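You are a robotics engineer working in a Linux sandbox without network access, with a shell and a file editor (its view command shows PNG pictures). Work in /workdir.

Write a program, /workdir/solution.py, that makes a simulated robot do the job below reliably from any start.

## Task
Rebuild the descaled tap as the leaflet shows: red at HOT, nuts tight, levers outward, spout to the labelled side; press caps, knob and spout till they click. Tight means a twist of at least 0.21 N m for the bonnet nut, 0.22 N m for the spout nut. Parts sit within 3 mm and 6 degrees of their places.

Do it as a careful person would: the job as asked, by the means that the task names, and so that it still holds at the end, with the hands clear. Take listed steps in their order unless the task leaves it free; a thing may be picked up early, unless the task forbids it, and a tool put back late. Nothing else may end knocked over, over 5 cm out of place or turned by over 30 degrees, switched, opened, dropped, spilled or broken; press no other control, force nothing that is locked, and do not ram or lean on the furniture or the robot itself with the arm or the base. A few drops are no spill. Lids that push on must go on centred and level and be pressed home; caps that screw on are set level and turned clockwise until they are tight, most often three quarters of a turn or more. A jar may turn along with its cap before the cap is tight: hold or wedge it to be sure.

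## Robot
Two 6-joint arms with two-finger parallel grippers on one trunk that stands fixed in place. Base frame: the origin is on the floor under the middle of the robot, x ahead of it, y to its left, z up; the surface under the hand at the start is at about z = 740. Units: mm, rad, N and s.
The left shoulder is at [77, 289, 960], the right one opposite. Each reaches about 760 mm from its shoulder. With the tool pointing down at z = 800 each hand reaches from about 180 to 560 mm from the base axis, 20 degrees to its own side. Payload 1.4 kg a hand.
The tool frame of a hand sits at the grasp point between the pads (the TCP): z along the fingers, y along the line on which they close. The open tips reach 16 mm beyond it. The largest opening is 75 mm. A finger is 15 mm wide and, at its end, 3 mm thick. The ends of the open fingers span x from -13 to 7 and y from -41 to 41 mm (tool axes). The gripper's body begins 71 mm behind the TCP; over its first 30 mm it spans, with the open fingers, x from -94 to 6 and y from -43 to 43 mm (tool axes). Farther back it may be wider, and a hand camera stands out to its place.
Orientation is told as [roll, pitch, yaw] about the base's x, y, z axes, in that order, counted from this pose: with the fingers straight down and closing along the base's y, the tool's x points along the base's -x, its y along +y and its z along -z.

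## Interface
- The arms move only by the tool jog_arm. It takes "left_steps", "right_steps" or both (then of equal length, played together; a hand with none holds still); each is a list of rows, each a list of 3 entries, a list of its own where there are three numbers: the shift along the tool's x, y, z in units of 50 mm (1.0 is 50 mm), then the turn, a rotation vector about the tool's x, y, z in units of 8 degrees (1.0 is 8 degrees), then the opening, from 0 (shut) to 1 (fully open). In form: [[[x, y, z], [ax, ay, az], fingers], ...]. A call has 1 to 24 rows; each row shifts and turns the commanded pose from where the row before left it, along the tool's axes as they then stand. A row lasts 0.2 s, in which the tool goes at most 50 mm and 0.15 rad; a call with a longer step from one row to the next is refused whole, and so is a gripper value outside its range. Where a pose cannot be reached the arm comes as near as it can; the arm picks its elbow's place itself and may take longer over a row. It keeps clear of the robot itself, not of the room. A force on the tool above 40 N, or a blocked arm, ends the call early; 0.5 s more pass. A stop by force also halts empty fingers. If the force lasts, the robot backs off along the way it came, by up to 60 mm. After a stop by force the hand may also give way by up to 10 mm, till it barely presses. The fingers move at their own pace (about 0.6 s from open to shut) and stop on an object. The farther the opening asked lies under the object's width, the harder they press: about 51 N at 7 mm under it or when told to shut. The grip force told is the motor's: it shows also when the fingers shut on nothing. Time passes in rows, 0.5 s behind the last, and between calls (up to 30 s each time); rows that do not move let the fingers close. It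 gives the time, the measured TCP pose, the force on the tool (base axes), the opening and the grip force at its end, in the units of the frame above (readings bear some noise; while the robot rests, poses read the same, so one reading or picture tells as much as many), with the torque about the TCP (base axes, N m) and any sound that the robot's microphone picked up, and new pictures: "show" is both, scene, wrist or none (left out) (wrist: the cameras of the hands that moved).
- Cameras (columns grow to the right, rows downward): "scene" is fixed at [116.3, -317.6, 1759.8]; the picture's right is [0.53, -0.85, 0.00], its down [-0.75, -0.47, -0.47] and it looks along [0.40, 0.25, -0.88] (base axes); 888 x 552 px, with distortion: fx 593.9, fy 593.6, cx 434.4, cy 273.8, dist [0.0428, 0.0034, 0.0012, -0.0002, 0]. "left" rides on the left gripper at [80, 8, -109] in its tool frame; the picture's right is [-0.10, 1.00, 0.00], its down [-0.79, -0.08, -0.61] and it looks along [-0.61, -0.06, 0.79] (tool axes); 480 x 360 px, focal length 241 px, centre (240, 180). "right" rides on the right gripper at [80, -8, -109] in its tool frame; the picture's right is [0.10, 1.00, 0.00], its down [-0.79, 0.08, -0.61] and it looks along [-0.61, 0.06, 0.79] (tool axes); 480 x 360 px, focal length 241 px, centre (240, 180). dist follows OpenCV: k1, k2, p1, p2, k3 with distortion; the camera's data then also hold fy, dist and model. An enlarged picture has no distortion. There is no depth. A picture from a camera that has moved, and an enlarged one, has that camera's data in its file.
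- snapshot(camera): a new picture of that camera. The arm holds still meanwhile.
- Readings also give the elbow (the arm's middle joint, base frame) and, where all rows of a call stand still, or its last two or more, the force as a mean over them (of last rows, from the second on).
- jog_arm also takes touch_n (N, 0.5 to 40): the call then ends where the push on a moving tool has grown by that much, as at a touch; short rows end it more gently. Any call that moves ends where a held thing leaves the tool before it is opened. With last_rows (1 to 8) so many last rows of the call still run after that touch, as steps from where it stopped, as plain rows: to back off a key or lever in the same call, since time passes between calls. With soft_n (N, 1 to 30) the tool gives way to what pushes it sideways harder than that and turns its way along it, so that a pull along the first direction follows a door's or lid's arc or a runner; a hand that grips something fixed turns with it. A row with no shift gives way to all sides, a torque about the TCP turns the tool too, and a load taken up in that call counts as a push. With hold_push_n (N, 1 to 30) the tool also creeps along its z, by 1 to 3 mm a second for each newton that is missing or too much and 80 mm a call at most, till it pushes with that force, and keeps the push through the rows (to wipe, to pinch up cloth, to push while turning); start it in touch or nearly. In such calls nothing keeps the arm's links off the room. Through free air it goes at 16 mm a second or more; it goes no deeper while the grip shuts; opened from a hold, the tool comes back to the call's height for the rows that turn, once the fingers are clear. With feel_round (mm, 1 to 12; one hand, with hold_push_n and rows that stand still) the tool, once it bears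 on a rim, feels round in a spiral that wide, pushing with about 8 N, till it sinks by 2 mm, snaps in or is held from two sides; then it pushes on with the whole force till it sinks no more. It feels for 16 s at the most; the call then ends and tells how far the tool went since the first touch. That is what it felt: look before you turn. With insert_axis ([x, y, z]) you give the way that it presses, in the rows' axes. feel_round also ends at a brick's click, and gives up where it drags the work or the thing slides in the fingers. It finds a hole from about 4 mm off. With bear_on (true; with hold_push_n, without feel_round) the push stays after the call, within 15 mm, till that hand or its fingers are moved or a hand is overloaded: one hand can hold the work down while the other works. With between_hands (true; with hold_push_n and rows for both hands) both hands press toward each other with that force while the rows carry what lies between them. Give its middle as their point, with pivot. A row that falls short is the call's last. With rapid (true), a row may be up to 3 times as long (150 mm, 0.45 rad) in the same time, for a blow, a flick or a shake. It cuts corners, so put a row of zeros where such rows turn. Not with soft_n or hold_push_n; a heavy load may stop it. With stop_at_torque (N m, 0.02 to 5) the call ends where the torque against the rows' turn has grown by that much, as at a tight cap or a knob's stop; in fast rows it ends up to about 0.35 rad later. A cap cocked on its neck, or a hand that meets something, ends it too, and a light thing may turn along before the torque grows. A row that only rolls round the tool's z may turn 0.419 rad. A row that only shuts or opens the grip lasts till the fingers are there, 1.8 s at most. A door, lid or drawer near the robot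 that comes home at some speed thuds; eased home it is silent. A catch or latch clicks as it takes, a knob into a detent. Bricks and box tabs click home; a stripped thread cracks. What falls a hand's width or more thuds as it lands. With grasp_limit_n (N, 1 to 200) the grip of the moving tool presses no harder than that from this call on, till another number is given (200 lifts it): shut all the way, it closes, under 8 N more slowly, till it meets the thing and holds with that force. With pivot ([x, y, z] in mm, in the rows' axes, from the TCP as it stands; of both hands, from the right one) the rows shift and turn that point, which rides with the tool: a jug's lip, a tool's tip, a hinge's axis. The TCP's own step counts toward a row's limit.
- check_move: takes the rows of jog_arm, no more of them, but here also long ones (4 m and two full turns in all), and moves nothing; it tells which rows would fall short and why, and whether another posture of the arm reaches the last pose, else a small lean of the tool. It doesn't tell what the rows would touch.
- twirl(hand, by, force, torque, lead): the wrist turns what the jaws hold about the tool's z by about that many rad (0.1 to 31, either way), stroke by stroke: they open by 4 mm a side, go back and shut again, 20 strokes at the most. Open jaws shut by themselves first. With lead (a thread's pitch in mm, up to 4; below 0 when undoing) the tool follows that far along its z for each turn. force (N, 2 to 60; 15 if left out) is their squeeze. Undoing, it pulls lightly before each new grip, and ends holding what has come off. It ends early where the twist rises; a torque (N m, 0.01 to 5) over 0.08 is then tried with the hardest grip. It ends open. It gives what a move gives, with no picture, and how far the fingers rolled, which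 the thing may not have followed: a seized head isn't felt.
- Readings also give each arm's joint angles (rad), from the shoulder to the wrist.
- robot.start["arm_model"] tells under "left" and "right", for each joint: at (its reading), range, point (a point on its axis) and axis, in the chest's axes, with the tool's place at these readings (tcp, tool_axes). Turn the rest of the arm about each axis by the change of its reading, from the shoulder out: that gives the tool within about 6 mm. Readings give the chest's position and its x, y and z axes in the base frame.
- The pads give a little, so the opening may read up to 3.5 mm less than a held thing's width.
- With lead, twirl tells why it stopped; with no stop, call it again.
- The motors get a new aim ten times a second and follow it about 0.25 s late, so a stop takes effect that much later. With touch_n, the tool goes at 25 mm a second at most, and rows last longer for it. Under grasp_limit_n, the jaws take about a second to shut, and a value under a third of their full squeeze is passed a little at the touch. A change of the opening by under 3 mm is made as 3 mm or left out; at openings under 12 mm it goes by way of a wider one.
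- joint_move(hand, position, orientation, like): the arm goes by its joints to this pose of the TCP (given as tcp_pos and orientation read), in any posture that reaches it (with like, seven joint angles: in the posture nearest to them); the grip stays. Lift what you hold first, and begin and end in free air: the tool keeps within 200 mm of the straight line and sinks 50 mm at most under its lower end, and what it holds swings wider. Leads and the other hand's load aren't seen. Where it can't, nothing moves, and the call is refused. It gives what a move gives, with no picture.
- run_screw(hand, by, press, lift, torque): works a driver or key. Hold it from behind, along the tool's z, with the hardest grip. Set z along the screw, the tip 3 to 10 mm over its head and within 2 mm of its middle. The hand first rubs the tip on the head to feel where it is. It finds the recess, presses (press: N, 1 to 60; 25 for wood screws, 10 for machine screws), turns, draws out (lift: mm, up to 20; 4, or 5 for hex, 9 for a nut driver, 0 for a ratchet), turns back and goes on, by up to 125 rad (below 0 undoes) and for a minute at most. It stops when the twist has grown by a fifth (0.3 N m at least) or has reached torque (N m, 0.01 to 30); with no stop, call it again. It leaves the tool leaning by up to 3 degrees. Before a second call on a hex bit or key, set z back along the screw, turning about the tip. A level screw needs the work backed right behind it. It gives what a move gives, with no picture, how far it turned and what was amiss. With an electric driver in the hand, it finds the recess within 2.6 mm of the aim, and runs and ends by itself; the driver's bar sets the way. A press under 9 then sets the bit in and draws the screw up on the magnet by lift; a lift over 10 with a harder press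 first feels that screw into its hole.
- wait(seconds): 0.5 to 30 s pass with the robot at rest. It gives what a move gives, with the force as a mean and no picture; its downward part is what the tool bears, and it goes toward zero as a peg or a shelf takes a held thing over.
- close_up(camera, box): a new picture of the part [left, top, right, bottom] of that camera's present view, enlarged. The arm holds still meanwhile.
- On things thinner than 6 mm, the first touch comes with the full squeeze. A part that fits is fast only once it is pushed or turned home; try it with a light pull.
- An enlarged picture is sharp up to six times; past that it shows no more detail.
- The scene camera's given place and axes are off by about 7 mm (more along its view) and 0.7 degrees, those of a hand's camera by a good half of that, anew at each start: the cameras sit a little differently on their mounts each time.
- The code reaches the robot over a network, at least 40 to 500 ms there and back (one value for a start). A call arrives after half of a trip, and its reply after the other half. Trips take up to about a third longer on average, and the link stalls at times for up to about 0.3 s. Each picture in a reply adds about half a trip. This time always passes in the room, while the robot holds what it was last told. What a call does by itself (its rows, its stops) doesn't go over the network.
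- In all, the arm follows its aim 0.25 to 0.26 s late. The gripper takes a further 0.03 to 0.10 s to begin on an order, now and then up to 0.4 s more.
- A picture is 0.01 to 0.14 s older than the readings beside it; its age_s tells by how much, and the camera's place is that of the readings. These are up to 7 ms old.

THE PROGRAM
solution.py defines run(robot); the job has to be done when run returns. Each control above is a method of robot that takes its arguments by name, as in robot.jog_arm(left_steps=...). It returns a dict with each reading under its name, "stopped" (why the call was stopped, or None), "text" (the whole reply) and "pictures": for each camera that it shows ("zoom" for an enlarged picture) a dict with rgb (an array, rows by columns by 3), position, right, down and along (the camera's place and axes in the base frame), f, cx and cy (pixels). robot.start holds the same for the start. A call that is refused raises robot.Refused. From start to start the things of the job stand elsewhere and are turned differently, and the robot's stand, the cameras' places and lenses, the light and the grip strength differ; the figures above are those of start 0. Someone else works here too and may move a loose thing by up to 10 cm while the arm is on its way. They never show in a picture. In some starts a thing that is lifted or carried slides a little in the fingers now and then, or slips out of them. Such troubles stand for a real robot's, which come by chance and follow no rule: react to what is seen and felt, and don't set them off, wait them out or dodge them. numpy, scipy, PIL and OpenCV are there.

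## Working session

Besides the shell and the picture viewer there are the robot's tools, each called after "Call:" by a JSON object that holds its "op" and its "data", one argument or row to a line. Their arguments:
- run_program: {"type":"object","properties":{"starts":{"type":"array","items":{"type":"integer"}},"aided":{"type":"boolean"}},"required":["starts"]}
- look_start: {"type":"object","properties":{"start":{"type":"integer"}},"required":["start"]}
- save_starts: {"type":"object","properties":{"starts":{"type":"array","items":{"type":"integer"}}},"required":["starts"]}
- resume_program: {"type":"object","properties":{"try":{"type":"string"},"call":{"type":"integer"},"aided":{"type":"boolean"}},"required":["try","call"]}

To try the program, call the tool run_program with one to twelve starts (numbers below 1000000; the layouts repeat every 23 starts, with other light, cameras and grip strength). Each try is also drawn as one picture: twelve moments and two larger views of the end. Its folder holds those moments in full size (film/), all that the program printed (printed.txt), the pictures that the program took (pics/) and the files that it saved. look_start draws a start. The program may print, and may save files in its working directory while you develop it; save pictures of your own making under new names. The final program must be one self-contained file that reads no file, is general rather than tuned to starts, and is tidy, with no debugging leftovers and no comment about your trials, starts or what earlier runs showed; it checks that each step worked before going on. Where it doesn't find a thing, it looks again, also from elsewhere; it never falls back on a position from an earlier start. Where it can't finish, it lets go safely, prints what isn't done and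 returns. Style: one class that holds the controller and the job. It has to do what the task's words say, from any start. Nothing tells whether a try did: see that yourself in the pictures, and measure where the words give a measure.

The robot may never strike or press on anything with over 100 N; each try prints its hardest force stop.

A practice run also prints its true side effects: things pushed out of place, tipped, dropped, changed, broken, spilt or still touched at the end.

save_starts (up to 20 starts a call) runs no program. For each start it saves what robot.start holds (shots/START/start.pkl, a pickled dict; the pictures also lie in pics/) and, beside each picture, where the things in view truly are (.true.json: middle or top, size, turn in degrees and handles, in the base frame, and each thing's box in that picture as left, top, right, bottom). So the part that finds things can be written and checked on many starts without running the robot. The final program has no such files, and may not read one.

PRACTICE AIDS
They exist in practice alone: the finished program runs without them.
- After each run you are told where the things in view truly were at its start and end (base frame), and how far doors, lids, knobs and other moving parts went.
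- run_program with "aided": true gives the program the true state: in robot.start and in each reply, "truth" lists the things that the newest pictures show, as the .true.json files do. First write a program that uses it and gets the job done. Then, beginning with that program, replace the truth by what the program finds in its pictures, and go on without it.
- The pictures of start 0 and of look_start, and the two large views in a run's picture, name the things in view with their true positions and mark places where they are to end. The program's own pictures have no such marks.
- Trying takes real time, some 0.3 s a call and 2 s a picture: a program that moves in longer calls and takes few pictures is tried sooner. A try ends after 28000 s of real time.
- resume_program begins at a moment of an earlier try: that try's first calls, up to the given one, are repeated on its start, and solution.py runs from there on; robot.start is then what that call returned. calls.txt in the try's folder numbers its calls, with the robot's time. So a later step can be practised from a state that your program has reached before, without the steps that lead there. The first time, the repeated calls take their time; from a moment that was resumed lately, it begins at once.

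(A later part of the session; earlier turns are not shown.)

```bash
cd /workdir && sed -n 1,260p src/q_handle.py
```

```text
    # ------------------------------------------------------------------------------------------------------- measuring

    @staticmethod
    def extent(body):
        """The middle of a body, in its own frame, and the span that shows all of it."""
        points = skin(Record(pose=np.eye(4), solids=body.solids))
        return (points.min(0) + points.max(0)) / 2, norm(np.ptp(points, axis=0)) + 22

    @staticmethod
    def height(part):
        return part.pose[2, 3] - part.seat[2, 3]

    @staticmethod
    def off_centre(part):
        return norm((part.pose - part.seat)[:2, 3])

    @staticmethod
    def turned(part):
        return wrap(bearing(part.pose[:3, 0]) - bearing(part.seat[:3, 0]))

    def match(self, views, part, grid, turns, spread, others):
        """Finds a part in the views among the shifts and turns, and fits it.  Returns the matched share.  The spout is
        placed by its foot alone."""
        body = Record(pose=part.pose, solids=part.solids[:1] if part.name == 'spout' else part.solids)
        middle = self.extent(body)[0]
        blur = max(1.5, 0.4 * pixels_per_mm(views[0], apply(body.pose, middle)))
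        body.pose = search(views, body, grid, turns, blur, others)[1]
        share = refine(views, body, middle, spread, others)
        part.pose = body.pose
        self.note('match', views, [part], others, share)  # DEV
        return share

    @staticmethod
    def find_bow(views, spout, others):
        """Swings the spout's pose round its riser to where its bow shows.  Returns how well it does."""
        for reach, step, blur in (180, 2.5, 3), (3, 0.5, 1.5):
            bow = Record(pose=spout.pose, solids=spout.solids[2:])
            grid = shifts(both_ways(UP, 4, 0.8), both_ways(spout.pose[:3, 0], 1.6, 0.8))
            score, swung = search(views, bow, grid, both_ways(spout.pose[:3, 2], reach * DEG, step * DEG), blur, others)
            spout.pose = frame(spout.pose[:3, 3], swung[:3, :3])
        print('    bow', round(score, 2), round(bearing(spout.pose[:3, 0]) / DEG, 1))  # DEV
        return score

    def surroundings(self, part):
        """What may hide a standing part.  The rack is taken as a little lower, lest it seem to hide what stands on it."""
        return self.grippers() + [Record(pose=shifted(body.pose, -5 * UP), solids=body.solids) if body is self.rack else body
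                                  for body in self.bodies(part)]

    def sight_loose(self, arm, part, reach, least=0.55):
        """Measures a part at rest with a hand's camera.  Returns whether it is within reach mm of where it was.  Tall parts
        are seen from the side."""
        before, (middle, span), grid = part.pose, self.extent(part), level_grid(reach, 0.8)
        period = 2 * np.pi if tipping(before) % 180 else part.kind.period
        turns = both_ways(UP, min(period / 2, reach * DEG), 4 * DEG)
        lean = 0.02 if part.name == 'rod' or part.on_post else 0.001
        spread = [5, 5, 0.2 * reach, lean, lean, 0.1 if period else 1e-4]
        if part.name in ('rod', 'spout'):
            grid = shifts(both_ways(self.tool(arm)[:3, 1], reach, 0.4), both_ways(UP, reach / 2, 0.4))
        if part.name == 'rod':
            middle, span = part.kind.hold, 70
        elif part.name == 'spout':
            middle, span, turns, spread = STUB * UP, 50, UNTURNED, [0.3, 0.3, 0.3, 1e-4, 1e-4, 1e-4]
        view = self.look(arm, apply(before, middle), span + 2 * reach)
        if self.match([view], part, grid, turns, spread, self.surroundings(part)) > least:
            return True
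        part.pose = before
        return False

    def register(self, view, at):
        """Corrects the pose of an enlarged view by what is fast on the tap so far.  It tries shifts across the view
        first and, if these match poorly, also small turns and shifts along it."""
        fixed, others = self.landmarks()
        edges, (right, down, along) = outline(view, fixed, others), view.pose[:3, :3].T
        if len(edges) < 30:
            return
        grid, blur = shifts(both_ways(right, 8, 0.4), both_ways(down, 8, 0.4)), max(1.5, 0.3 * pixels_per_mm(view, at))
        steps = [np.r_[4 * a * along, 0.02 * (b * right + c * down)] for a, b, c in product((0, -1, 1), repeat=3)]
        fits = []
        for starts in steps[:1], steps[1:]:
            motions = np.vstack([grid @ motion(step, at) for step in starts]).reshape(len(starts), -1, 4, 4)
            scores = np.array([rate(view, edges[::len(edges) // 250 + 1], each, blur) for each in motions])
            for best in np.argsort(-scores.max(1))[:3]:
                fits.append(align([(view, edges)], at, [3, 3, 3, 0.01, 0.01, 0.01], (4, 3, 2, 1.5),
                                  motions[best, scores[best].argmax()]))
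            if fits[0][2] > 0.76:
                break
        moved, _, share = max(fits, key=lambda fit: fit[2])
        view.pose = inverse(moved) @ view.pose
        self.note('register', [view], fixed, others, share)  # DEV

    def locate_tool(self, arm, at, span):
        """Notes where a tool truly is, by what its camera shows of the tap round a point.  Returns that view."""
        view = self.look(arm, at, span)
        self.register(view, at)
        arm.seen = view.pose @ inverse(arm.mount)
        return view

    @staticmethod
    def sights(part):
        return [(apply(part.pose, [x, 0, z]), span) for x, z, span in part.kind.sights]

    def look_from_both(self, arm, part):
        """Views of a part at the tap from both hands, and what may hide it in them."""
        views, (first, *rest) = [], self.sights(part)
        for eye in arm, self.other(arm):
            views.append(self.locate_tool(eye, *first))
            for sight in rest:
                views.append(self.look(eye, *sight))
                views[-1].pose = views[-2].pose
        return views, [Record(pose=eye.seen, solids=fingers(eye.width)) for eye in self.arms] + self.bodies(part)

    def sight_held(self, arm, reach):
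        """Measures, from both hands, where the held part is over the tap.  Returns how high it is over its seat."""
        part, tool = arm.held, self.tool(arm)
        self.check_grip(arm)
        part.pose = tool @ part.grip
        views, others = self.look_from_both(arm, part)
        spread, fits = [2, 2, 2, 0.02, 0.02, 0.05 if part.kind.period else 1e-4], []
        yaws = both_ways(UP, 2 * reach * DEG * (part.name == 'lever'), 3 * DEG)
        for reach, turns in (reach, yaws), (12, both_ways(tool[:3, 1], 24 * DEG, 6 * DEG)):
            part.pose = arm.seen @ part.grip
            grid = shifts(*(both_ways(axis, limit, max(0.5, limit / 16)) for axis, limit in zip(tool[:3, :3].T, (reach, 2, reach))))
            share = self.match(views, part, grid, turns, spread, others)
            between = np.linalg.norm((apply(inverse(arm.seen), skin(part)) - PAD)[:, ::2], axis=1).min() < 8
            fits.append((between * share - 0.05 * len(fits), part.pose))
            if fits[0][0] > 0.72:
                break
        share, pose = max(fits, key=lambda fit: fit[0])
        print('    held', 'cam', difference(tool, arm.seen)[:3], 'grip change', difference(arm.seen @ part.grip, pose) * [1, 1, 1, 57, 57, 57], np.array([f[0] for f in fits]))  # DEV
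        if share >= 0.45:
            part.grip = inverse(arm.seen) @ pose
        part.pose = arm.seen @ part.grip
        if share < 0.45:
            raise Setback('it cannot be seen in the hand')
        return self.height(part)

    def sight_placed(self, arm, part, reach):
        """Measures, from both hands, a part that is on its post, within reach mm of the height at which it is thought to
        be.  Returns whether it was seen there."""
        views, others = self.look_from_both(arm, part)
        spread, fits = [1, 1, 2, 0.06, 0.06, 0.05 if part.kind.period else 1e-4], [(0.68, part.pose)]
        highest = part.kind.gates[0] - part.kind.seat
        heights = np.unique(np.clip(self.height(part) + both_ways(1, reach, 5), 0, highest))
        guesses = [part.pose] + [shifted(part.seat, height * UP) for height in heights]
        turns, grid = np.vstack([TIPPED, 1.7 * TIPPED[1:]]), shifts(both_ways(UP, 3, 0.5))
        if part.name == 'seal':
            guesses += [part.seat @ spin(yaw * DEG) @ HOOKED for yaw in range(0, 360, 30)]
            turns = np.vstack([turns, 2.8 * TIPPED[1:]])
        elif part.name == 'bonnet nut':
            turns = both_ways(UP, 30 * DEG, 5 * DEG)
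        elif part.name == 'lever':
            guesses, turns = [part.seat @ DROOP, part.seat, part.pose], both_ways(UP, 90 * DEG, 2 * DEG)
        elif part.name == 'rod':
            turns = level_grid(4.9, 1.2)[:, :3, 3] * DEG
        elif part.name == 'knob':
            turns, grid = UNTURNED, shifts(*(both_ways(axis, 6, 0.6) for axis in np.eye(3)))
        elif part.name == 'spout':
            guesses, turns, spread = guesses[1:], UNTURNED, [0.3, 0.3, 2, 0.005, 0.005, 1e-4]
        for guess in guesses:
            part.pose = guess
            share = self.match(views, part, grid, turns, spread, others)
            if -2 < self.height(part) < highest + 3 and self.off_centre(part) < 9:
                fits.append((share - 0.1 * (part.name in SOFT), part.pose))
                if share > 0.87:
                    break
        share, part.pose = max(fits, key=lambda fit: fit[0])
        print('    placed', difference(part.seat, part.pose) * [1, 1, 1, 57, 57, 57], np.array([f[0] for f in fits[1:]] + [0]))  # DEV
        return share > fits[0][0] and (part.name != 'spout' or self.find_bow(views, part, others) > 0.3)

    def sight_washer(self, arm, part):
        """Looks down into a post.  Returns whether grey rubber shows at its bottom, with bare brass above."""
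        at = self.over_seat(part, 75)[:3, 3]
        yaw = bearing(at - arm.points[0])
        self.travel(arm, self.raised(arm, frame(at - 10 * unit((at - arm.points[0]) * [1, 1, 0]) + 125 * UP, leaning(20 * DEG, yaw)), 0))
        view = self.locate_tool(arm, at, 60)

        def warmth_of(*circles):
            points = apply(part.seat, np.vstack([circle(r, z)[:, :3] for r, z in circles]))
            return warmth(view, points[~hidden(points, view.pose[:3, 3], [self.tap])])

        rim, wall, bottom = warmth_of((11.3, 24.1)), warmth_of((8.6, 15), (8.6, 18)), warmth_of((5.5, 10), (6.5, 10))
        print('    washer', rim, wall, bottom, view.pose[:3, 3] - at)  # DEV
        self.note('bore', [view], [Record(pose=part.seat, solids=part.solids)], [self.tap], bottom)  # DEV
        return bottom < 0.35 * rim < wall

    def tip_height(self, arm):
        """How high the fingertips are, as the hand's camera sees it."""
        self.locate_tool(arm, apply(self.tool(arm), FINGERTIP) - 10 * UP, 100)
        return apply(arm.seen, FINGERTIP)[2]

    def sight_heading(self, arm, spout):
        """How far the spout, held by the foot of its bow, is turned counterclockwise from its place."""
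        view, across = self.locate_tool(arm, *self.sights(spout)[-1]), spout.seat[:3, 1]
        aside = (apply(arm.seen, FINGERTIP) - spout.seat[:3, 3]) @ across
        foot = spout.seat[:3, 3] + aside * across + self.height(spout) * UP
        bow = Record(pose=frame(foot, turn((bearing(arm.seen[:3, 1]) + np.pi / 2) * UP)), solids=spout.solids[2:])
        score, spout.pose = search([view], bow, shifts(both_ways(UP, 3, 1)), both_ways(UP, 12 * DEG, 0.5 * DEG), 1.5,
                                   [Record(pose=arm.seen, solids=fingers(arm.width))])
        spout.pose = frame(foot, (spout.pose if score > 0.25 else bow.pose)[:3, :3])
        print('    heading', round(score, 2), round(aside, 1), round(self.turned(spout) / DEG, 1))  # DEV
        return self.turned(spout)

    # -------------------------------------------------------------------------------------------------------- handling

    def other(self, arm):
        return self.left if arm is self.right else self.right

    @staticmethod
    def way_out(part, tool):
        """The shift by which open fingers leave a part: upward, but not through the spout's bow."""
        return -65 * tool[:3, 2] if part.name == 'spout' else 40 * UP

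    @staticmethod
    def is_gripping(arm, part):
        return max(SOFT.get(part.name, part.width) - 6, 1.5) < arm.width < part.width + 9

    def check_grip(self, arm):
        if not self.is_gripping(arm, arm.held):
            raise Setback('it has slipped')

    def grasp(self, arm, part, grip):
        """Shuts the fingers on a part with the tool at grip, following the part to where it is seen."""
        relative, out, jaws = inverse(part.pose) @ grip, self.way_out(part, grip), self.jaws(part, part.pose, grip)
        self.make_room(arm, grip[:3, 3])
        arm.in_step, arm.opening, part.width = False, jaws.opening, jaws.width
        self.travel(arm, shifted(grip, out))
        for distance, reach in (1, 16), (0.35, 5), (0.07, 3):
            if distance < 1:
                self.expect(self.move(arm, shifted(part.pose @ relative, distance * out), 6))
            if not self.sight_loose(arm, part, reach, 0.55 if distance == 1 else 0.45):
                part.state = 'lost'
                raise Setback('it is not where it was')
            print('    take', distance, part.pose[:3, 3], difference(part.pose @ relative, self.tool(arm)) * [1, 1, 1, 57, 57, 57])  # DEV
        self.settle(arm, part.pose @ relative, FINGERTIP, (1.0, 1.0, 0.7), 10)
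        print('    settled', difference(part.pose @ relative, self.tool(arm)) * [1, 1, 1, 57, 57, 57])  # DEV
        self.set_fingers(arm, SOFT.get(part.name, 0), grasp_limit_n=part.kind.squeeze)
        print('    width', arm.width, arm.grip)  # DEV
        if not self.is_gripping(arm, part):
            raise Setback('the fingers missed it')
        if part.name in SOFT:
            part.solids = [squashed(SHAPES[part.name][0], (arm.width + 0.6) / part.kind.width)]
            part.pose = part.pose @ spin(bearing(self.tool(arm)[:3, 1] @ part.pose[:3, :3]) - np.pi / 2)
        part.grip = inverse(self.tool(arm)) @ part.pose
        part.grip[1, 3] -= apply(part.grip, jaws.hold)[1]
        part.sag = WEIGHTS.get(part.name, 0) * self.jacobian(arm, part.pose[:3, 3])[2] / STIFFNESS
        part.state, arm.held = 'held', part

    def lift(self, arm, height=40):
        self.expect(self.move(arm, self.raised(arm, shifted(self.tool(arm), height * UP), 0), 6))

    def carrying(self, arm, pose, grip):
        """The tool's pose that brings the held part to a pose; a round part is turned to suit the planned grip."""
        tool = pose @ inverse(arm.held.grip)
        return tool if arm.held.kind.keyed else spin(bearing(grip[:3, 1]) - bearing(tool[:3, 1]), pose[:3, 3]) @ tool

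    def let_go(self, arm, pose):
        """Leaves the held part at a pose.  Rubber is let spring back between the fingers."""
        part = arm.held
        if part.name in SOFT:
```

```bash
cd /workdir && sed -n 260,500p src/q_handle.py; cat src/q_screw.py src/q_swing.py
```

```text
        if part.name in SOFT:
            for opening in np.arange(arm.opening + 3.1, part.kind.width + 4, 3.1):
                self.set_fingers(arm, opening)
        else:
            self.ease(arm)
        self.set_fingers(arm, part.width + SPARE)
        part.pose, part.solids, part.state, arm.held = pose, SHAPES[part.name], 'loose', None
        self.expect(self.move(arm, self.raised(arm, shifted(self.tool(arm), self.way_out(part, self.tool(arm))), 0), 7))

    def put_down(self, arm, stop, grip):
        """Sets the held part on the table, with the tool turned as in the planned grip."""
        part = arm.held
        points = np.vstack([skin(Record(pose=grip @ part.grip, solids=part.solids)), apply(grip, TIP_CORNERS) - 1.5 * UP])
        tool = shifted(grip, (TABLE - points[:, 2].min()) * UP)
        self.make_room(arm, stop[:3, 3])
        self.carry(arm, shifted(tool, 25 * UP))
        self.expect(self.move(arm, shifted(tool, 4 * UP), 6))
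        aim = self.loaded(arm, self.lines(arm, [shifted(tool, -UP)], 10)[-1], 0.5, stop[:3, 3])
        self.expect(self.send(arm, [(arm.aim + aim) / 2, aim, aim, aim]))
        pose = self.tool(arm) @ part.grip
        yaw = bearing(pose[:3, 2] if tipping(stop) else pose[:3, 0])
        self.let_go(arm, resting(np.r_[pose[:2, 3], stop[2, 3]], yaw, tipping(stop)))

    def drag(self, part):
        """Draws a part that no grip reaches toward the nearer arm, with the fingertips on its top."""
        points, obstacles = skin(Record(pose=part.pose, solids=part.solids[:1])), self.obstacles(part)
        top = np.r_[points[:, :2].mean(0), points[:, 2].max()]
        arm = min(self.arms, key=lambda arm: norm(top - arm.points[0]))
        heading, tree, options = bearing(top - arm.points[0]), cKDTree(obstacles[:, :2]), []
        for tilt, swing, aside in product((20, 32, 44, 50), (0, -20, 20), range(-60, 61, 20)):
            pose = frame(top, leaning(tilt * DEG, heading + swing * DEG)) @ frame(-FINGERTIP)
            pulls = np.outer(np.linspace(0, -65, 6), turn((heading + aside * DEG) * UP)[:, 0])
            if self.solve(arm, shifted(pose, 8 * UP)) is not None and self.gap(pose, obstacles, 0, 0) > 1:
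                room = min(tree.query((top + pulls[1:])[:, :2])[0].min(), 35)
                options.append((abs(aside) / 10 + abs(swing) / 10 + tilt / 20 - room, pose, pulls))
        if not options or tipping(part.pose) % 180:
            raise Setback('no grip reaches it')
        _, pose, pulls = min(options, key=lambda option: option[0])
        relative, arm.opening = inverse(part.pose) @ pose, 0
        self.make_room(arm, top)
        self.travel(arm, self.raised(arm, shifted(pose, 35 * UP), 0))
        if self.sight_loose(arm, part, 16):
            pose = part.pose @ relative
            self.expect(self.move(arm, self.raised(arm, shifted(pose, 6 * UP), 0), 5))
            path = self.lines(arm, [shifted(pose, pull + 0.1 * pulls[1]) for pull in pulls], 5)
            aims = [self.led(arm, q, q - before) - 5 * self.jacobian(arm, top, q)[2] / STIFFNESS
                    for before, q in zip([arm.q, *path], path)]
            self.send(arm, aims + aims[-1:])
            self.ease(arm)
            self.lift(arm)
        part.state = 'lost'
        self.find_lost(top + pulls[-1])

    # --------------------------------------------------------------------------------------------------------- fitting

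    @staticmethod
    def over_seat(part, height):
        """A part's pose over its seat, with its bottom at a height over the table."""
        return shifted(part.seat, (height - part.kind.seat) * UP)

    def line_up(self, arm, gate):
        """Brings the held part to just over a gate, so that a dip of the shoulder takes it straight in.  Once it is on
        its post, that may keep it from getting there."""
        part = arm.held
        for attempt in range(3 if part.on_post else 12):
            dip = self.jacobian(arm, part.pose[:3, 3])[:3, SHOULDER]
            height = part.pose[2, 3] - TABLE - gate
            near = 1 < height < HOVER + 3
            goal = shifted(self.over_seat(part, gate), ((height if near else HOVER) + 1) * dip / dip[2] - UP)
            step = difference(part.pose, self.carrying(arm, goal, self.tool(arm)) @ part.grip)
            print('    line_up', gate, 'h %.1f' % height, step * [1, 1, 1, 57, 57, 57])  # DEV
            askew = norm(step[3:]) > (2 + 0.2 * attempt) * DEG
            if near and not askew and norm(step[:2]) < part.kind.play + 0.07 * attempt:
                return
            point = (self.tool(arm) @ part.grip)[:3, 3]
            if askew or norm(step[:2]) > 4 or step[2] < -5 or height < 1.5:
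                tool = motion(step, point) @ self.tool(arm)
                self.expect(self.follow(arm, self.lines(arm, [shifted(tool, max(8, -step[2]) * UP), shifted(tool, UP)], 4)))
            else:
                tool = shifted(self.tool(arm), 0.85 * step[:3])
            self.settle(arm, tool, part.grip[:3, 3], (0.4, 0.4, 2.0), 5)
            self.sight_held(arm, 3)
        if not part.on_post:
            raise Setback('it does not line up')

    def aim_at_rod(self, arm, knob):
        """The rod has play in its guide, so the knob goes to where the rod is seen."""
        rod = next(part for part in self.parts if part.name == 'rod')
        if not self.sight_placed(arm, rod, 0):
            raise Setback('the rod cannot be seen')
        knob.seat = frame([*apply(rod.pose, 90 * UP)[:2], knob.seat[2, 3]])

    def insert(self, arm, grip):
        """Takes the held part through its gates.  Pinched rubber does not fit: it is set down squarely on its post."""
        part, self.clicked = arm.held, False
        self.carry(arm, self.carrying(arm, self.over_seat(part, part.kind.gates[0] + 14), grip))
        self.stand_by(self.other(arm))
        self.sight_held(arm, 8)
        for gate in part.kind.gates:
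            depth = min(part.kind.entry, gate - part.kind.seat)
            for attempt in range(5):
                if part.name == 'knob':
                    self.aim_at_rod(arm, part)
                self.line_up(arm, gate)
                self.dip(arm, part.pose[2, 3] - TABLE - gate + depth)
                self.sight_held(arm, 7)
                print('    gate', gate, 'at %.1f' % (part.pose[2, 3] - TABLE - gate), difference(part.seat, part.pose) * [1, 1, 0, 57, 57, 0])  # DEV
                entered = part.pose[2, 3] - TABLE < gate - np.clip(0.4 * depth, 1, 2) or self.clicked
                if entered or part.name in SOFT and self.off_centre(part) < 0.9 + 0.15 * attempt:
                    break
                self.lift(arm, 12)
                self.sight_held(arm, 5)
            else:
                raise Setback('it does not go on')
            part.on_post = True

    def lower(self, arm, height):
        """Lets the held part slide down its post till it is at a height over its seat."""
        part = arm.held
        self.expect(self.move(arm, shifted(self.tool(arm), part.seat[:3, 3] + height * UP - part.pose[:3, 3]), 4))
        part.pose = shifted(part.pose, (height - self.height(part)) * UP)

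    def approach(self, arm, part, pose, out):
        """Takes the tool to a pose near a part on the tap, from a shift away, correcting it by what its camera sees."""
        self.stand_by(self.other(arm))
        self.travel(arm, self.raised(arm, shifted(pose, out), 0))
        for share in 0.4, 0, 0:
            self.locate_tool(arm, *self.sights(part)[-1])
            goal = self.tool(arm) @ inverse(arm.seen) @ shifted(pose, share * out)
            print('    approach', share, difference(self.tool(arm), goal) * [1, 1, 1, 57, 57, 57])  # DEV
            if norm((goal - self.tool(arm))[:3, 3]) > 6:
                self.expect(self.move(arm, goal, 6))
            else:
                self.settle(arm, goal, FINGERTIP, (0.6, 0.6, 2.0), 6, 0.5 * DEG)

    def press_spout(self, part):
        """Takes the spout by the foot of its bow, from above, swings it into line, and presses it home.  It cannot be
        turned once it has clicked."""
        arm, point = self.right, apply(part.seat, (STUB + RISER + self.height(part)) * UP)
        pose = frame(point + 7 * part.seat[:3, 0], leaning(22 * DEG, bearing(-part.seat[:3, 0]))) @ frame(-FINGERTIP)
        arm.opening = 60
        self.approach(arm, part, spin(np.clip(self.turned(part), -STROKE / 2, STROKE / 2), point) @ pose, 70 * UP)
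        try:
            self.set_fingers(arm, 0, grasp_limit_n=part.kind.squeeze)
            print('    width', arm.width, difference(pose, self.tool(arm)) * [1, 1, 1, 57, 57, 57])  # DEV
            if not self.is_gripping(arm, part):
                raise Setback('the fingers missed it')
            for attempt in range(6):
                if self.clicked or abs(self.sight_heading(arm, part)) < (0.7 + 0.15 * attempt) * DEG:
                    break
                self.twist(arm, self.tool(arm), point, 0, self.turned(part), 0)
            self.bear_down(arm, point, lambda: self.clicked, PUSHES[-2], True)
        finally:
            self.ease(arm)
            self.set_fingers(arm, 60)
            self.move(arm, self.raised(arm, shifted(self.tool(arm), 70 * UP), 0), 7)
        self.stand_by(arm)

    def bring_home(self, arm):
        """Presses the held part, which is on its post, into its seat.  The spout is only lowered: it is not in line yet."""
        part, clicking = arm.held, arm.held.name in CLICKING

        def home():
            return self.clicked or self.sight_held(arm, 7) < 0.8 and not clicking

        if self.height(part) > 9 and part.name not in PUSHED:
            self.lower(arm, 4 if clicking else 1)
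        if part.name != 'spout':
            self.bear_down(arm, part.pose[:3, 3], home, PUSHES[-2] if part.name in PUSHED else 11, clicking)

    def push_home(self, arm, part, limit):
        """Presses a part that stands on its post down with the fingertips.  A seal that sits askew would wedge, so it is
        only pressed on its high side, till it is level."""
        (opening, top), low_side = PUSHED[part.name], unit(part.pose[:3, 2] * [1, 1, 0])
        askew = part.name == 'seal' and lean_of(part.pose) > ASKEW

        def spot():
            return apply(part.pose, top * UP + askew * 11 * unit(part.pose[2, :3] * [1, 1, 0]))

        def home():
            if askew:
                return not self.sight_placed(arm, part, 0) or part.pose[:3, 2] @ low_side < 3 * DEG
            part.pose = shifted(part.seat, min(self.height(part), self.tip_height(arm) - part.seat[2, 3] - top) * UP)
            print('      tip at %.1f' % self.height(part))  # DEV
            return self.clicked or self.height(part) < 0.3 and part.name not in CLICKING

        arm.opening, point = 0 if askew else opening, spot()
        turned = (leaning(tilt, bearing(point - arm.points[0])) for tilt in part.kind.tilts)
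        poses = [frame(point + 10 * UP, rotation) @ frame(-FINGERTIP) for rotation in turned]
        strains = [self.strain(arm, [pose, shifted(pose, -25 * UP)], np.zeros((1, 3)), part.kind) for pose in poses]
        over = poses[np.argmin(np.maximum(strains, 1))]
        self.travel(arm, shifted(over, 15 * UP))
        self.expect(self.move(arm, over, 5))
        for attempt in range(7):
            if not self.sight_placed(arm, part, 0):
                return
            ahead, dip = 0 if askew else self.height(part) / 4, self.jacobian(arm, point)[:3, SHOULDER]
            step = spot() - apply(arm.seen, FINGERTIP) - ahead * UP
            aside = step - step[2] * dip / dip[2]
            print('    aim', aside, step[2])  # DEV
            if norm(aside) < 0.7 + 0.15 * attempt or attempt == 6:
                break
            self.settle(arm, shifted(self.tool(arm), 0.8 * aside), FINGERTIP, (0.4, 0.4, 2.0), 5)
        self.dip(arm, -step[2] - ahead - 1)
        self.bear_down(arm, point, home, limit, part.name in CLICKING)
        self.ease(arm)
        self.lift(arm, 25)

    def see_home(self, arm, part):
        """Checks that a part which was let go of is in its seat, and presses it home if it is not.  A part that is down and
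        has had two pushes of full force without a sound must have clicked unheard."""
        for attempt in range(8):
            if part.name == 'washer' and self.sight_washer(arm, part):
                return
            if not self.sight_placed(arm, part, 15):
                self.stand_by(arm)
                if not self.sight_placed(arm, part, 60):
                    part.state = 'lost'
                    raise Setback('it is not on its post')
            down = self.height(part) < 1.8 and lean_of(part.pose) < (8 if part.name == 'lever' else 5) * DEG
            if down and (self.clicked or attempt >= 2 or part.name not in CLICKING):
                return
            if part.name == 'spout':
                self.press_spout(part)
            elif part.name in PUSHED and not tipping(part.pose):
                self.push_home(arm, part, 8 + 3 * attempt if lean_of(part.pose) > ASKEW else PUSHES[-1])
            else:
                break
        part.jammed = True
        raise Setback('it does not go home')

    # -------------------------------------------------------------------------------------------------------- screwing

    def arc(self, arm, pose, axis, start, end):
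        """Joint readings that take the tool clockwise round an axis, between two angles from a pose."""
        path = [arm.q]
        for angle in np.linspace(start, end, int(abs(end - start) / (4 * DEG)) + 2):
            path.append(self.solve(arm, spin(-angle, axis) @ pose, path[-1]))
            if path[-1] is None:
                raise Setback('a pose is out of reach')
        return path[1:]

    def twist(self, arm, pose, axis, start, end, force=2, **options):
        """Turns what is held between two angles, bearing lightly on it.  Returns whether the torque stopped it."""
        path = self.arc(arm, pose, axis, start, end)
        aims = [self.led(arm, q, q - before) - force * self.jacobian(arm, axis, q)[2] / STIFFNESS
                for before, q in zip(path, path[1:])]
        stopped = self.send(arm, aims + aims[-1:], **options)
        print('    twist %.0f %.0f' % (start / DEG, end / DEG), arm.torque[2], arm.width, stopped or '')  # DEV
        if stopped and 'torque' not in stopped:
            self.expect(stopped)
        return bool(stopped)

    def screw(self, arm, grip):
        """Turns the held nut, stroke by stroke, till it is tight.  Strokes start at the heading of the planned grip."""
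        part = arm.held
        axis, idle, heights = (self.tool(arm) @ part.grip)[:3, 3], [], [self.height(part)]
        angle = min(wrap(bearing(grip[:3, 1]) - bearing(self.tool(arm)[:3, 1])), STROKE - 5 * DEG)
        pose = spin(angle, axis) @ self.tool(arm)
        for stroke in range(1, 61):
            stopped = self.twist(arm, pose, axis, angle, STROKE, stop_at_torque=0.25)
            if stopped:
                angle = wrap(bearing(pose[:3, 1]) - bearing(self.tool(arm)[:3, 1]))
            else:
                angle = STROKE
                idle.append(arm.torque[2])
            friction = np.median(idle[:5]) if idle else 0.15
            while arm.torque[2] - friction < TIGHT and angle < STROKE:
                self.twist(arm, pose, axis, angle, angle + 3 * DEG)
                angle += 3 * DEG
            tight = arm.torque[2] - friction >= TIGHT and self.is_gripping(arm, part)
            self.ease(arm)
            self.set_fingers(arm, part.kind.opening + 2)
            part.state, arm.held = 'loose', None
            if tight:
                return self.lift(arm)
            self.expect(self.follow(arm, self.arc(arm, shifted(pose, -2 * UP), axis, angle, 0)[::2] + self.arc(arm, shifted(pose, -2 * UP), axis, 0, 0)[:1]))
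            if stroke % 4 == 1:
                if not self.sight_placed(arm, part, 25):
                    raise Setback('it cannot be seen on its post')
                heights.append(self.height(part))
                pose, axis = shifted(pose, (heights[-1] - heights[-2]) * UP), axis + (heights[-1] - heights[-2]) * UP
                if len(heights) > 5 and heights[-1] > max(heights[-4] - 0.5, 1.0):
                    raise Setback('it does not take the thread')
            self.set_fingers(arm, 0, grasp_limit_n=part.kind.squeeze)
            angle = 0
        raise Setback('it does not get tight')

    # --------------------------------------------------------------------------------------------------- straightening

    @staticmethod
    def offset(part):
        """The level shift that takes a part's handle to its place."""
        point = HANDLES[part.name][0]
        return (apply(part.seat, point) - apply(part.pose, point)) * [1, 1, 0]

    def pinch(self, part):
        """How to nudge a part's handle toward its place by shutting the fingers: the arm, the tool's pose, the opening."""
        point, width, _ = HANDLES[part.name]
        now, step = apply(part.pose, point), self.offset(part)
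        across = step if part.name == 'knob' else part.pose[:3, 1]
        step = unit(across) * np.clip(step @ unit(across), -18, 18)
        jaws = Record(width=width, opening=width + 2 * norm(step) + (8 if part.name == 'knob' else 14))
        obstacles = self.obstacles(part)
        obstacles = obstacles[np.linalg.norm(obstacles[:, :2] - now[:2], axis=1) > 10]
        options = []
        for arm in self.arms:
            if (now[1] - self.tap.pose[1, 3]) * arm.side > -60:
                for aside in -105, -90, -75, 75, 90, 105:
                    yaw = bearing(across) + aside * DEG
                    swing = wrap(yaw - bearing(now - arm.points[0]))
                    for tilt in np.arange(8, 57, 8) * DEG if abs(swing) < 2 else ():
                        pose = frame(now + step, leaning(tilt, yaw)) @ frame(-FINGERTIP)
                        cost = self.strain(arm, [pose, shifted(pose, 40 * UP)], obstacles, jaws)
                        options.append((cost + swing ** 2 + (abs(aside) != 90) + (tilt / (30 * DEG) - 1) ** 2, arm, pose))
        cost, arm, pose = min(options, key=lambda option: option[0], default=(np.inf, None, None))
        if cost == np.inf:
            raise Setback('no grip reaches it')
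        return arm, pose, jaws.opening

    def nudge(self, part):
        """Shuts the fingers lightly round a part's handle, centred on where it is to go, and holds the hand there."""
        arm, pose, opening = self.pinch(part)
        arm.opening = opening
        try:
            self.approach(arm, part, pose, 40 * UP)
            q, before = arm.q, self.tool(arm)
            self.set_fingers(arm, 0, grasp_limit_n=15)
            for _ in range(6):
                print('    nudged', arm.width, apply(inverse(before) @ self.tool(arm), FINGERTIP) - FINGERTIP, arm.force)  # DEV
                if abs(apply(inverse(before) @ self.tool(arm), FINGERTIP)[1]) < 0.6:
                    break
                self.expect(self.send(arm, [arm.aim + share * (q - arm.q) for share in (0.5, 1, 1)]))
        finally:
            self.ease(arm)
            self.set_fingers(arm, opening)
            self.move(arm, self.raised(arm, shifted(self.tool(arm), 40 * UP), 0), 7)

    def straighten(self):
        """Sees to it that the levers point outward and the knob stands over its guide, as far as they are on.
        Returns the names of those that do not."""
        askew = []
        for part in self.parts:
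            if part.state != 'fitted' or part.name not in HANDLES:
                continue
            for attempt in range(ATTEMPTS + 1):
                try:
                    for arm in self.arms:
                        self.stand_by(arm)
                    seen = self.sight_placed(self.right, part, 0)
                    print('    straight?', part.name, seen, self.offset(part))  # DEV
                    if seen and norm(self.offset(part)) < HANDLES[part.name][2] * (1 + attempt / 20):
                        break
                    if seen and attempt < ATTEMPTS:
                        self.nudge(part)
                except Setback as setback:
                    print(f'{part.name}: {setback}')
            else:
                askew.append(part.name)
        return askew
```

```bash
cd /workdir && cat src/r_job.py src/z_run.py
```

```text
    # ------------------------------------------------------------------------------------------------------------ the job

    def prepare(self):
        self.find_tap()
        for arm in self.right, self.left:
            self.calibrate_from_above(arm)
        self.hot_side = 1 if self.hot_side >= 0 else -1
        self.find_lost()
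        for arm in self.left, self.right:
            self.calibrate_close_by(arm)
        save(self, 'cal')  # DEV

    def seat(self, name, post):
        side = post * self.hot_side
        place = [GUIDE if name in ('rod', 'knob') else 0, side * SIDE_POST, KINDS[name].seat]
        return self.tap.pose @ frame(place, turn((np.pi if name == 'spout' else side * np.pi / 2) * UP))

    def choose(self, name, colour, seat):
        """Of the loose parts of a kind, the one that is easiest to take to a seat; None if there is none to be found."""
        parts = [part for part in self.parts if (part.name, part.colour) == (name, colour)]
        if not any(part.state == 'loose' for part in parts):
            self.find_lost()
        parts = [part for part in parts if part.state == 'loose']
        if not parts:
            return None
        seating = self.grips(parts[0], seat, True)
        part = min(parts, key=lambda part: (np.inf if tipping(part.pose) else self.best_carry(self.grips(part, part.pose), seating)[0],
                                            part.pose[0, 3]))
        part.seat = seat
        return part

    def best_grip(self, part, pose):
        """The arm and the tool's pose that are best for working on a part on its post."""
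        grips = self.grips(part, pose, True)
        if not grips:
            raise Setback('no grip reaches it')
        return min(grips.values(), key=lambda grip: grip[0])[1:]

    def fetch(self, part):
        """Gets a part into a hand with a grip that suits its seat, by way of stops on the table if need be."""
        for _ in range(6):
            if part.state == 'lost':
                raise Setback('it cannot be found')
            if part.state == 'loose':
                taking, route = self.plan(part)
                if not route:
                    self.drag(part)
                    continue
                print('##', part.name, route[0].name, 'relay' if route[2] is not None else '', 'tipped', tipping(part.pose), part.tried[-1], 'yaw', round(bearing(taking[:3, 1]) / DEG - 90), round(bearing(route[1][:3, 1]) / DEG - 90), 'call', self.robot.n)  # DEV
                self.grasp(route[0], part, taking)
                part.route, part.on_post, part.jammed = route, False, False
                self.lift(route[0], 25)
            arm, leaving, stop = part.route
            if stop is None:
                return
            self.put_down(arm, stop, leaving)
            part.tried = []
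        raise Setback('no grip reaches it')

    def regrasp(self, part):
        """Takes hold of a part again that stands on its post."""
        arm, grip = self.best_grip(part, part.pose)
        slack = wrap(bearing(grip[:3, 1]) - bearing(part.pose[:3, 0]), STROKE) if part.name == 'bonnet nut' else 0
        self.grasp(arm, part, spin(-(slack % STROKE), part.pose[:3, 3]) @ grip)
        part.route, part.jammed = (arm, grip, None), False
        self.stand_by(self.other(arm))

    def unhook(self, part):
        """Takes a part that hangs askew on its post back to the table."""
        grips = self.turning_grips(part, part.pose)
        if not grips:
            raise Setback('no grip reaches it')
        _, arm, grip = min(grips.values(), key=lambda grip: grip[0])
        self.grasp(arm, part, grip)
        part.on_post = False
        self.lift(arm)
        self.set_aside(arm)

    def mount(self, part):
        """Takes a part on from wherever it is to its seat."""
        seat, nut = part.seat, 'nut' in part.name
        if part.on_post and tipping(part.pose):
            self.unhook(part)
        if part.on_post and (part.name == 'spout' or not (nut or part.jammed)):
            return self.see_home(part.route[0], part)
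        if part.on_post and (self.clicked or self.height(part) < (3.5 if nut else 1.8)):
            self.regrasp(part)
        else:
            self.fetch(part)
        arm, grip, _ = part.route
        if not part.on_post:
            try:
                self.insert(arm, grip)
            finally:
                part.seat = seat
        if nut:
            if self.height(part) > 12:
                self.lower(arm, 7)
            if self.sight_held(arm, 7) > 3.5:
                self.dip(arm, self.height(part) - 3)
                self.sight_held(arm, 7)
            self.screw(arm, grip)
        else:
            if part.name not in SOFT and not self.clicked:
                self.bring_home(arm)
            self.let_go(arm, part.pose)
        save(self, 'h%d' % self.robot.n)  # DEV
        self.see_home(arm, part)

    def set_aside(self, arm):
        """Stands the held part on a free spot."""
        part = arm.held
        part.pose = self.tool(arm) @ part.grip
        spot = self.free_spots(part)[0][0]
        self.put_down(arm, resting(spot), shifted(self.tool(arm), spot - part.pose[:3, 3]))

    def recover(self, part, afresh):
        """After a setback: gets the hands clear, and finds out where the part is.  Afresh, it is not kept in the hand."""
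        for arm in self.arms:
            arm.in_step = False
            if arm.held and not self.is_gripping(arm, arm.held):
                part.pose, part.solids, part.state, arm.held = self.tool(arm) @ part.grip, SHAPES[part.name], 'lost', None
            if arm.held and part.on_post:
                self.let_go(arm, self.tool(arm) @ part.grip)
            elif arm.post is None:
                if not arm.held:
                    self.set_fingers(arm, max(arm.width, part.kind.opening))
                clear = shifted(self.tool(arm), 40 * UP if arm.held else self.way_out(part, self.tool(arm)))
                self.move(arm, self.raised(arm, clear, 0), 6)
            if arm.held and afresh and part.name not in RACKED:
                self.set_aside(arm)
        last = part.pose[:3, 3]
        if part.state != 'held' and part.route and norm((last - part.seat[:3, 3])[:2]) < 30:
            for arm in sorted(self.arms, key=lambda arm: arm.post is not None):
                self.stand_by(arm)
            part.pose = part.seat
            part.on_post = self.sight_placed(self.right, part, 60) or part.name == 'washer' and self.sight_washer(self.right, part)
            part.state = 'loose' if part.on_post else 'lost'
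        if part.state == 'lost':
            part.on_post, part.pose, part.tried = False, frame(last), []
            self.find_lost(last)

    def fit(self, name, colour, post):
        """Does one step of the leaflet."""
        part, self.clicked = None, False
        if name == 'spout':
            self.parts[-1].state = 'lost'
        for attempt in range(ATTEMPTS):
            try:
                if part:
                    self.recover(part, attempt % 2 == 0)
                if not part or not (part.state == 'held' or part.on_post):
                    part = self.choose(name, colour, self.seat(name, post))
                if not part:
                    break
                self.mount(part)
            except Setback as setback:
                print(f'{name}: {setback}')
                save(self, 'f%d' % self.robot.n)  # DEV
                continue
            part.state = 'fitted'
            if name not in (*HANDLES, 'rod', 'spout'):
                part.pose = part.seat
            return
        raise Setback(f'the {name} could not be fitted')

    def withdraw(self, arm):
        """Leaves what a hand still holds on its post or on the table, and takes the hand away."""
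        arm.in_step, part = False, arm.held
        if part and (part.on_post or not self.is_gripping(arm, part)):
            self.let_go(arm, self.tool(arm) @ part.grip)
        elif part:
            self.set_aside(arm)
        elif arm.post is None:
            self.set_fingers(arm, min(arm.width + 16, 75))
        self.park(arm)

    def run(self):
        steps, askew = list(STEPS), []
        try:
            self.prepare()
            while steps:
                self.fit(*steps[0])
                steps.pop(0)
                askew = self.straighten()
                save(self, str(len(STEPS) - len(steps) - 1))  # DEV
        except Setback as setback:
            print(f'Stopped: {setback}.')
        for arm in sorted(self.arms, key=lambda arm: arm.post is not None):
            try:
                self.withdraw(arm)
            except Setback as setback:
                print(f'The {arm.name} hand could not be taken away: {setback}.')
        undone = [f'fit the {colour} {name}' if colour else f'fit a {name}' for name, colour, _ in steps]
        undone += [f'straighten a {name}' for name in askew]
        print('Not done: ' + ', '.join(undone) + '.' if undone else 'The tap is rebuilt.')


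def run(robot):
    TapBuilder(robot).run()
```

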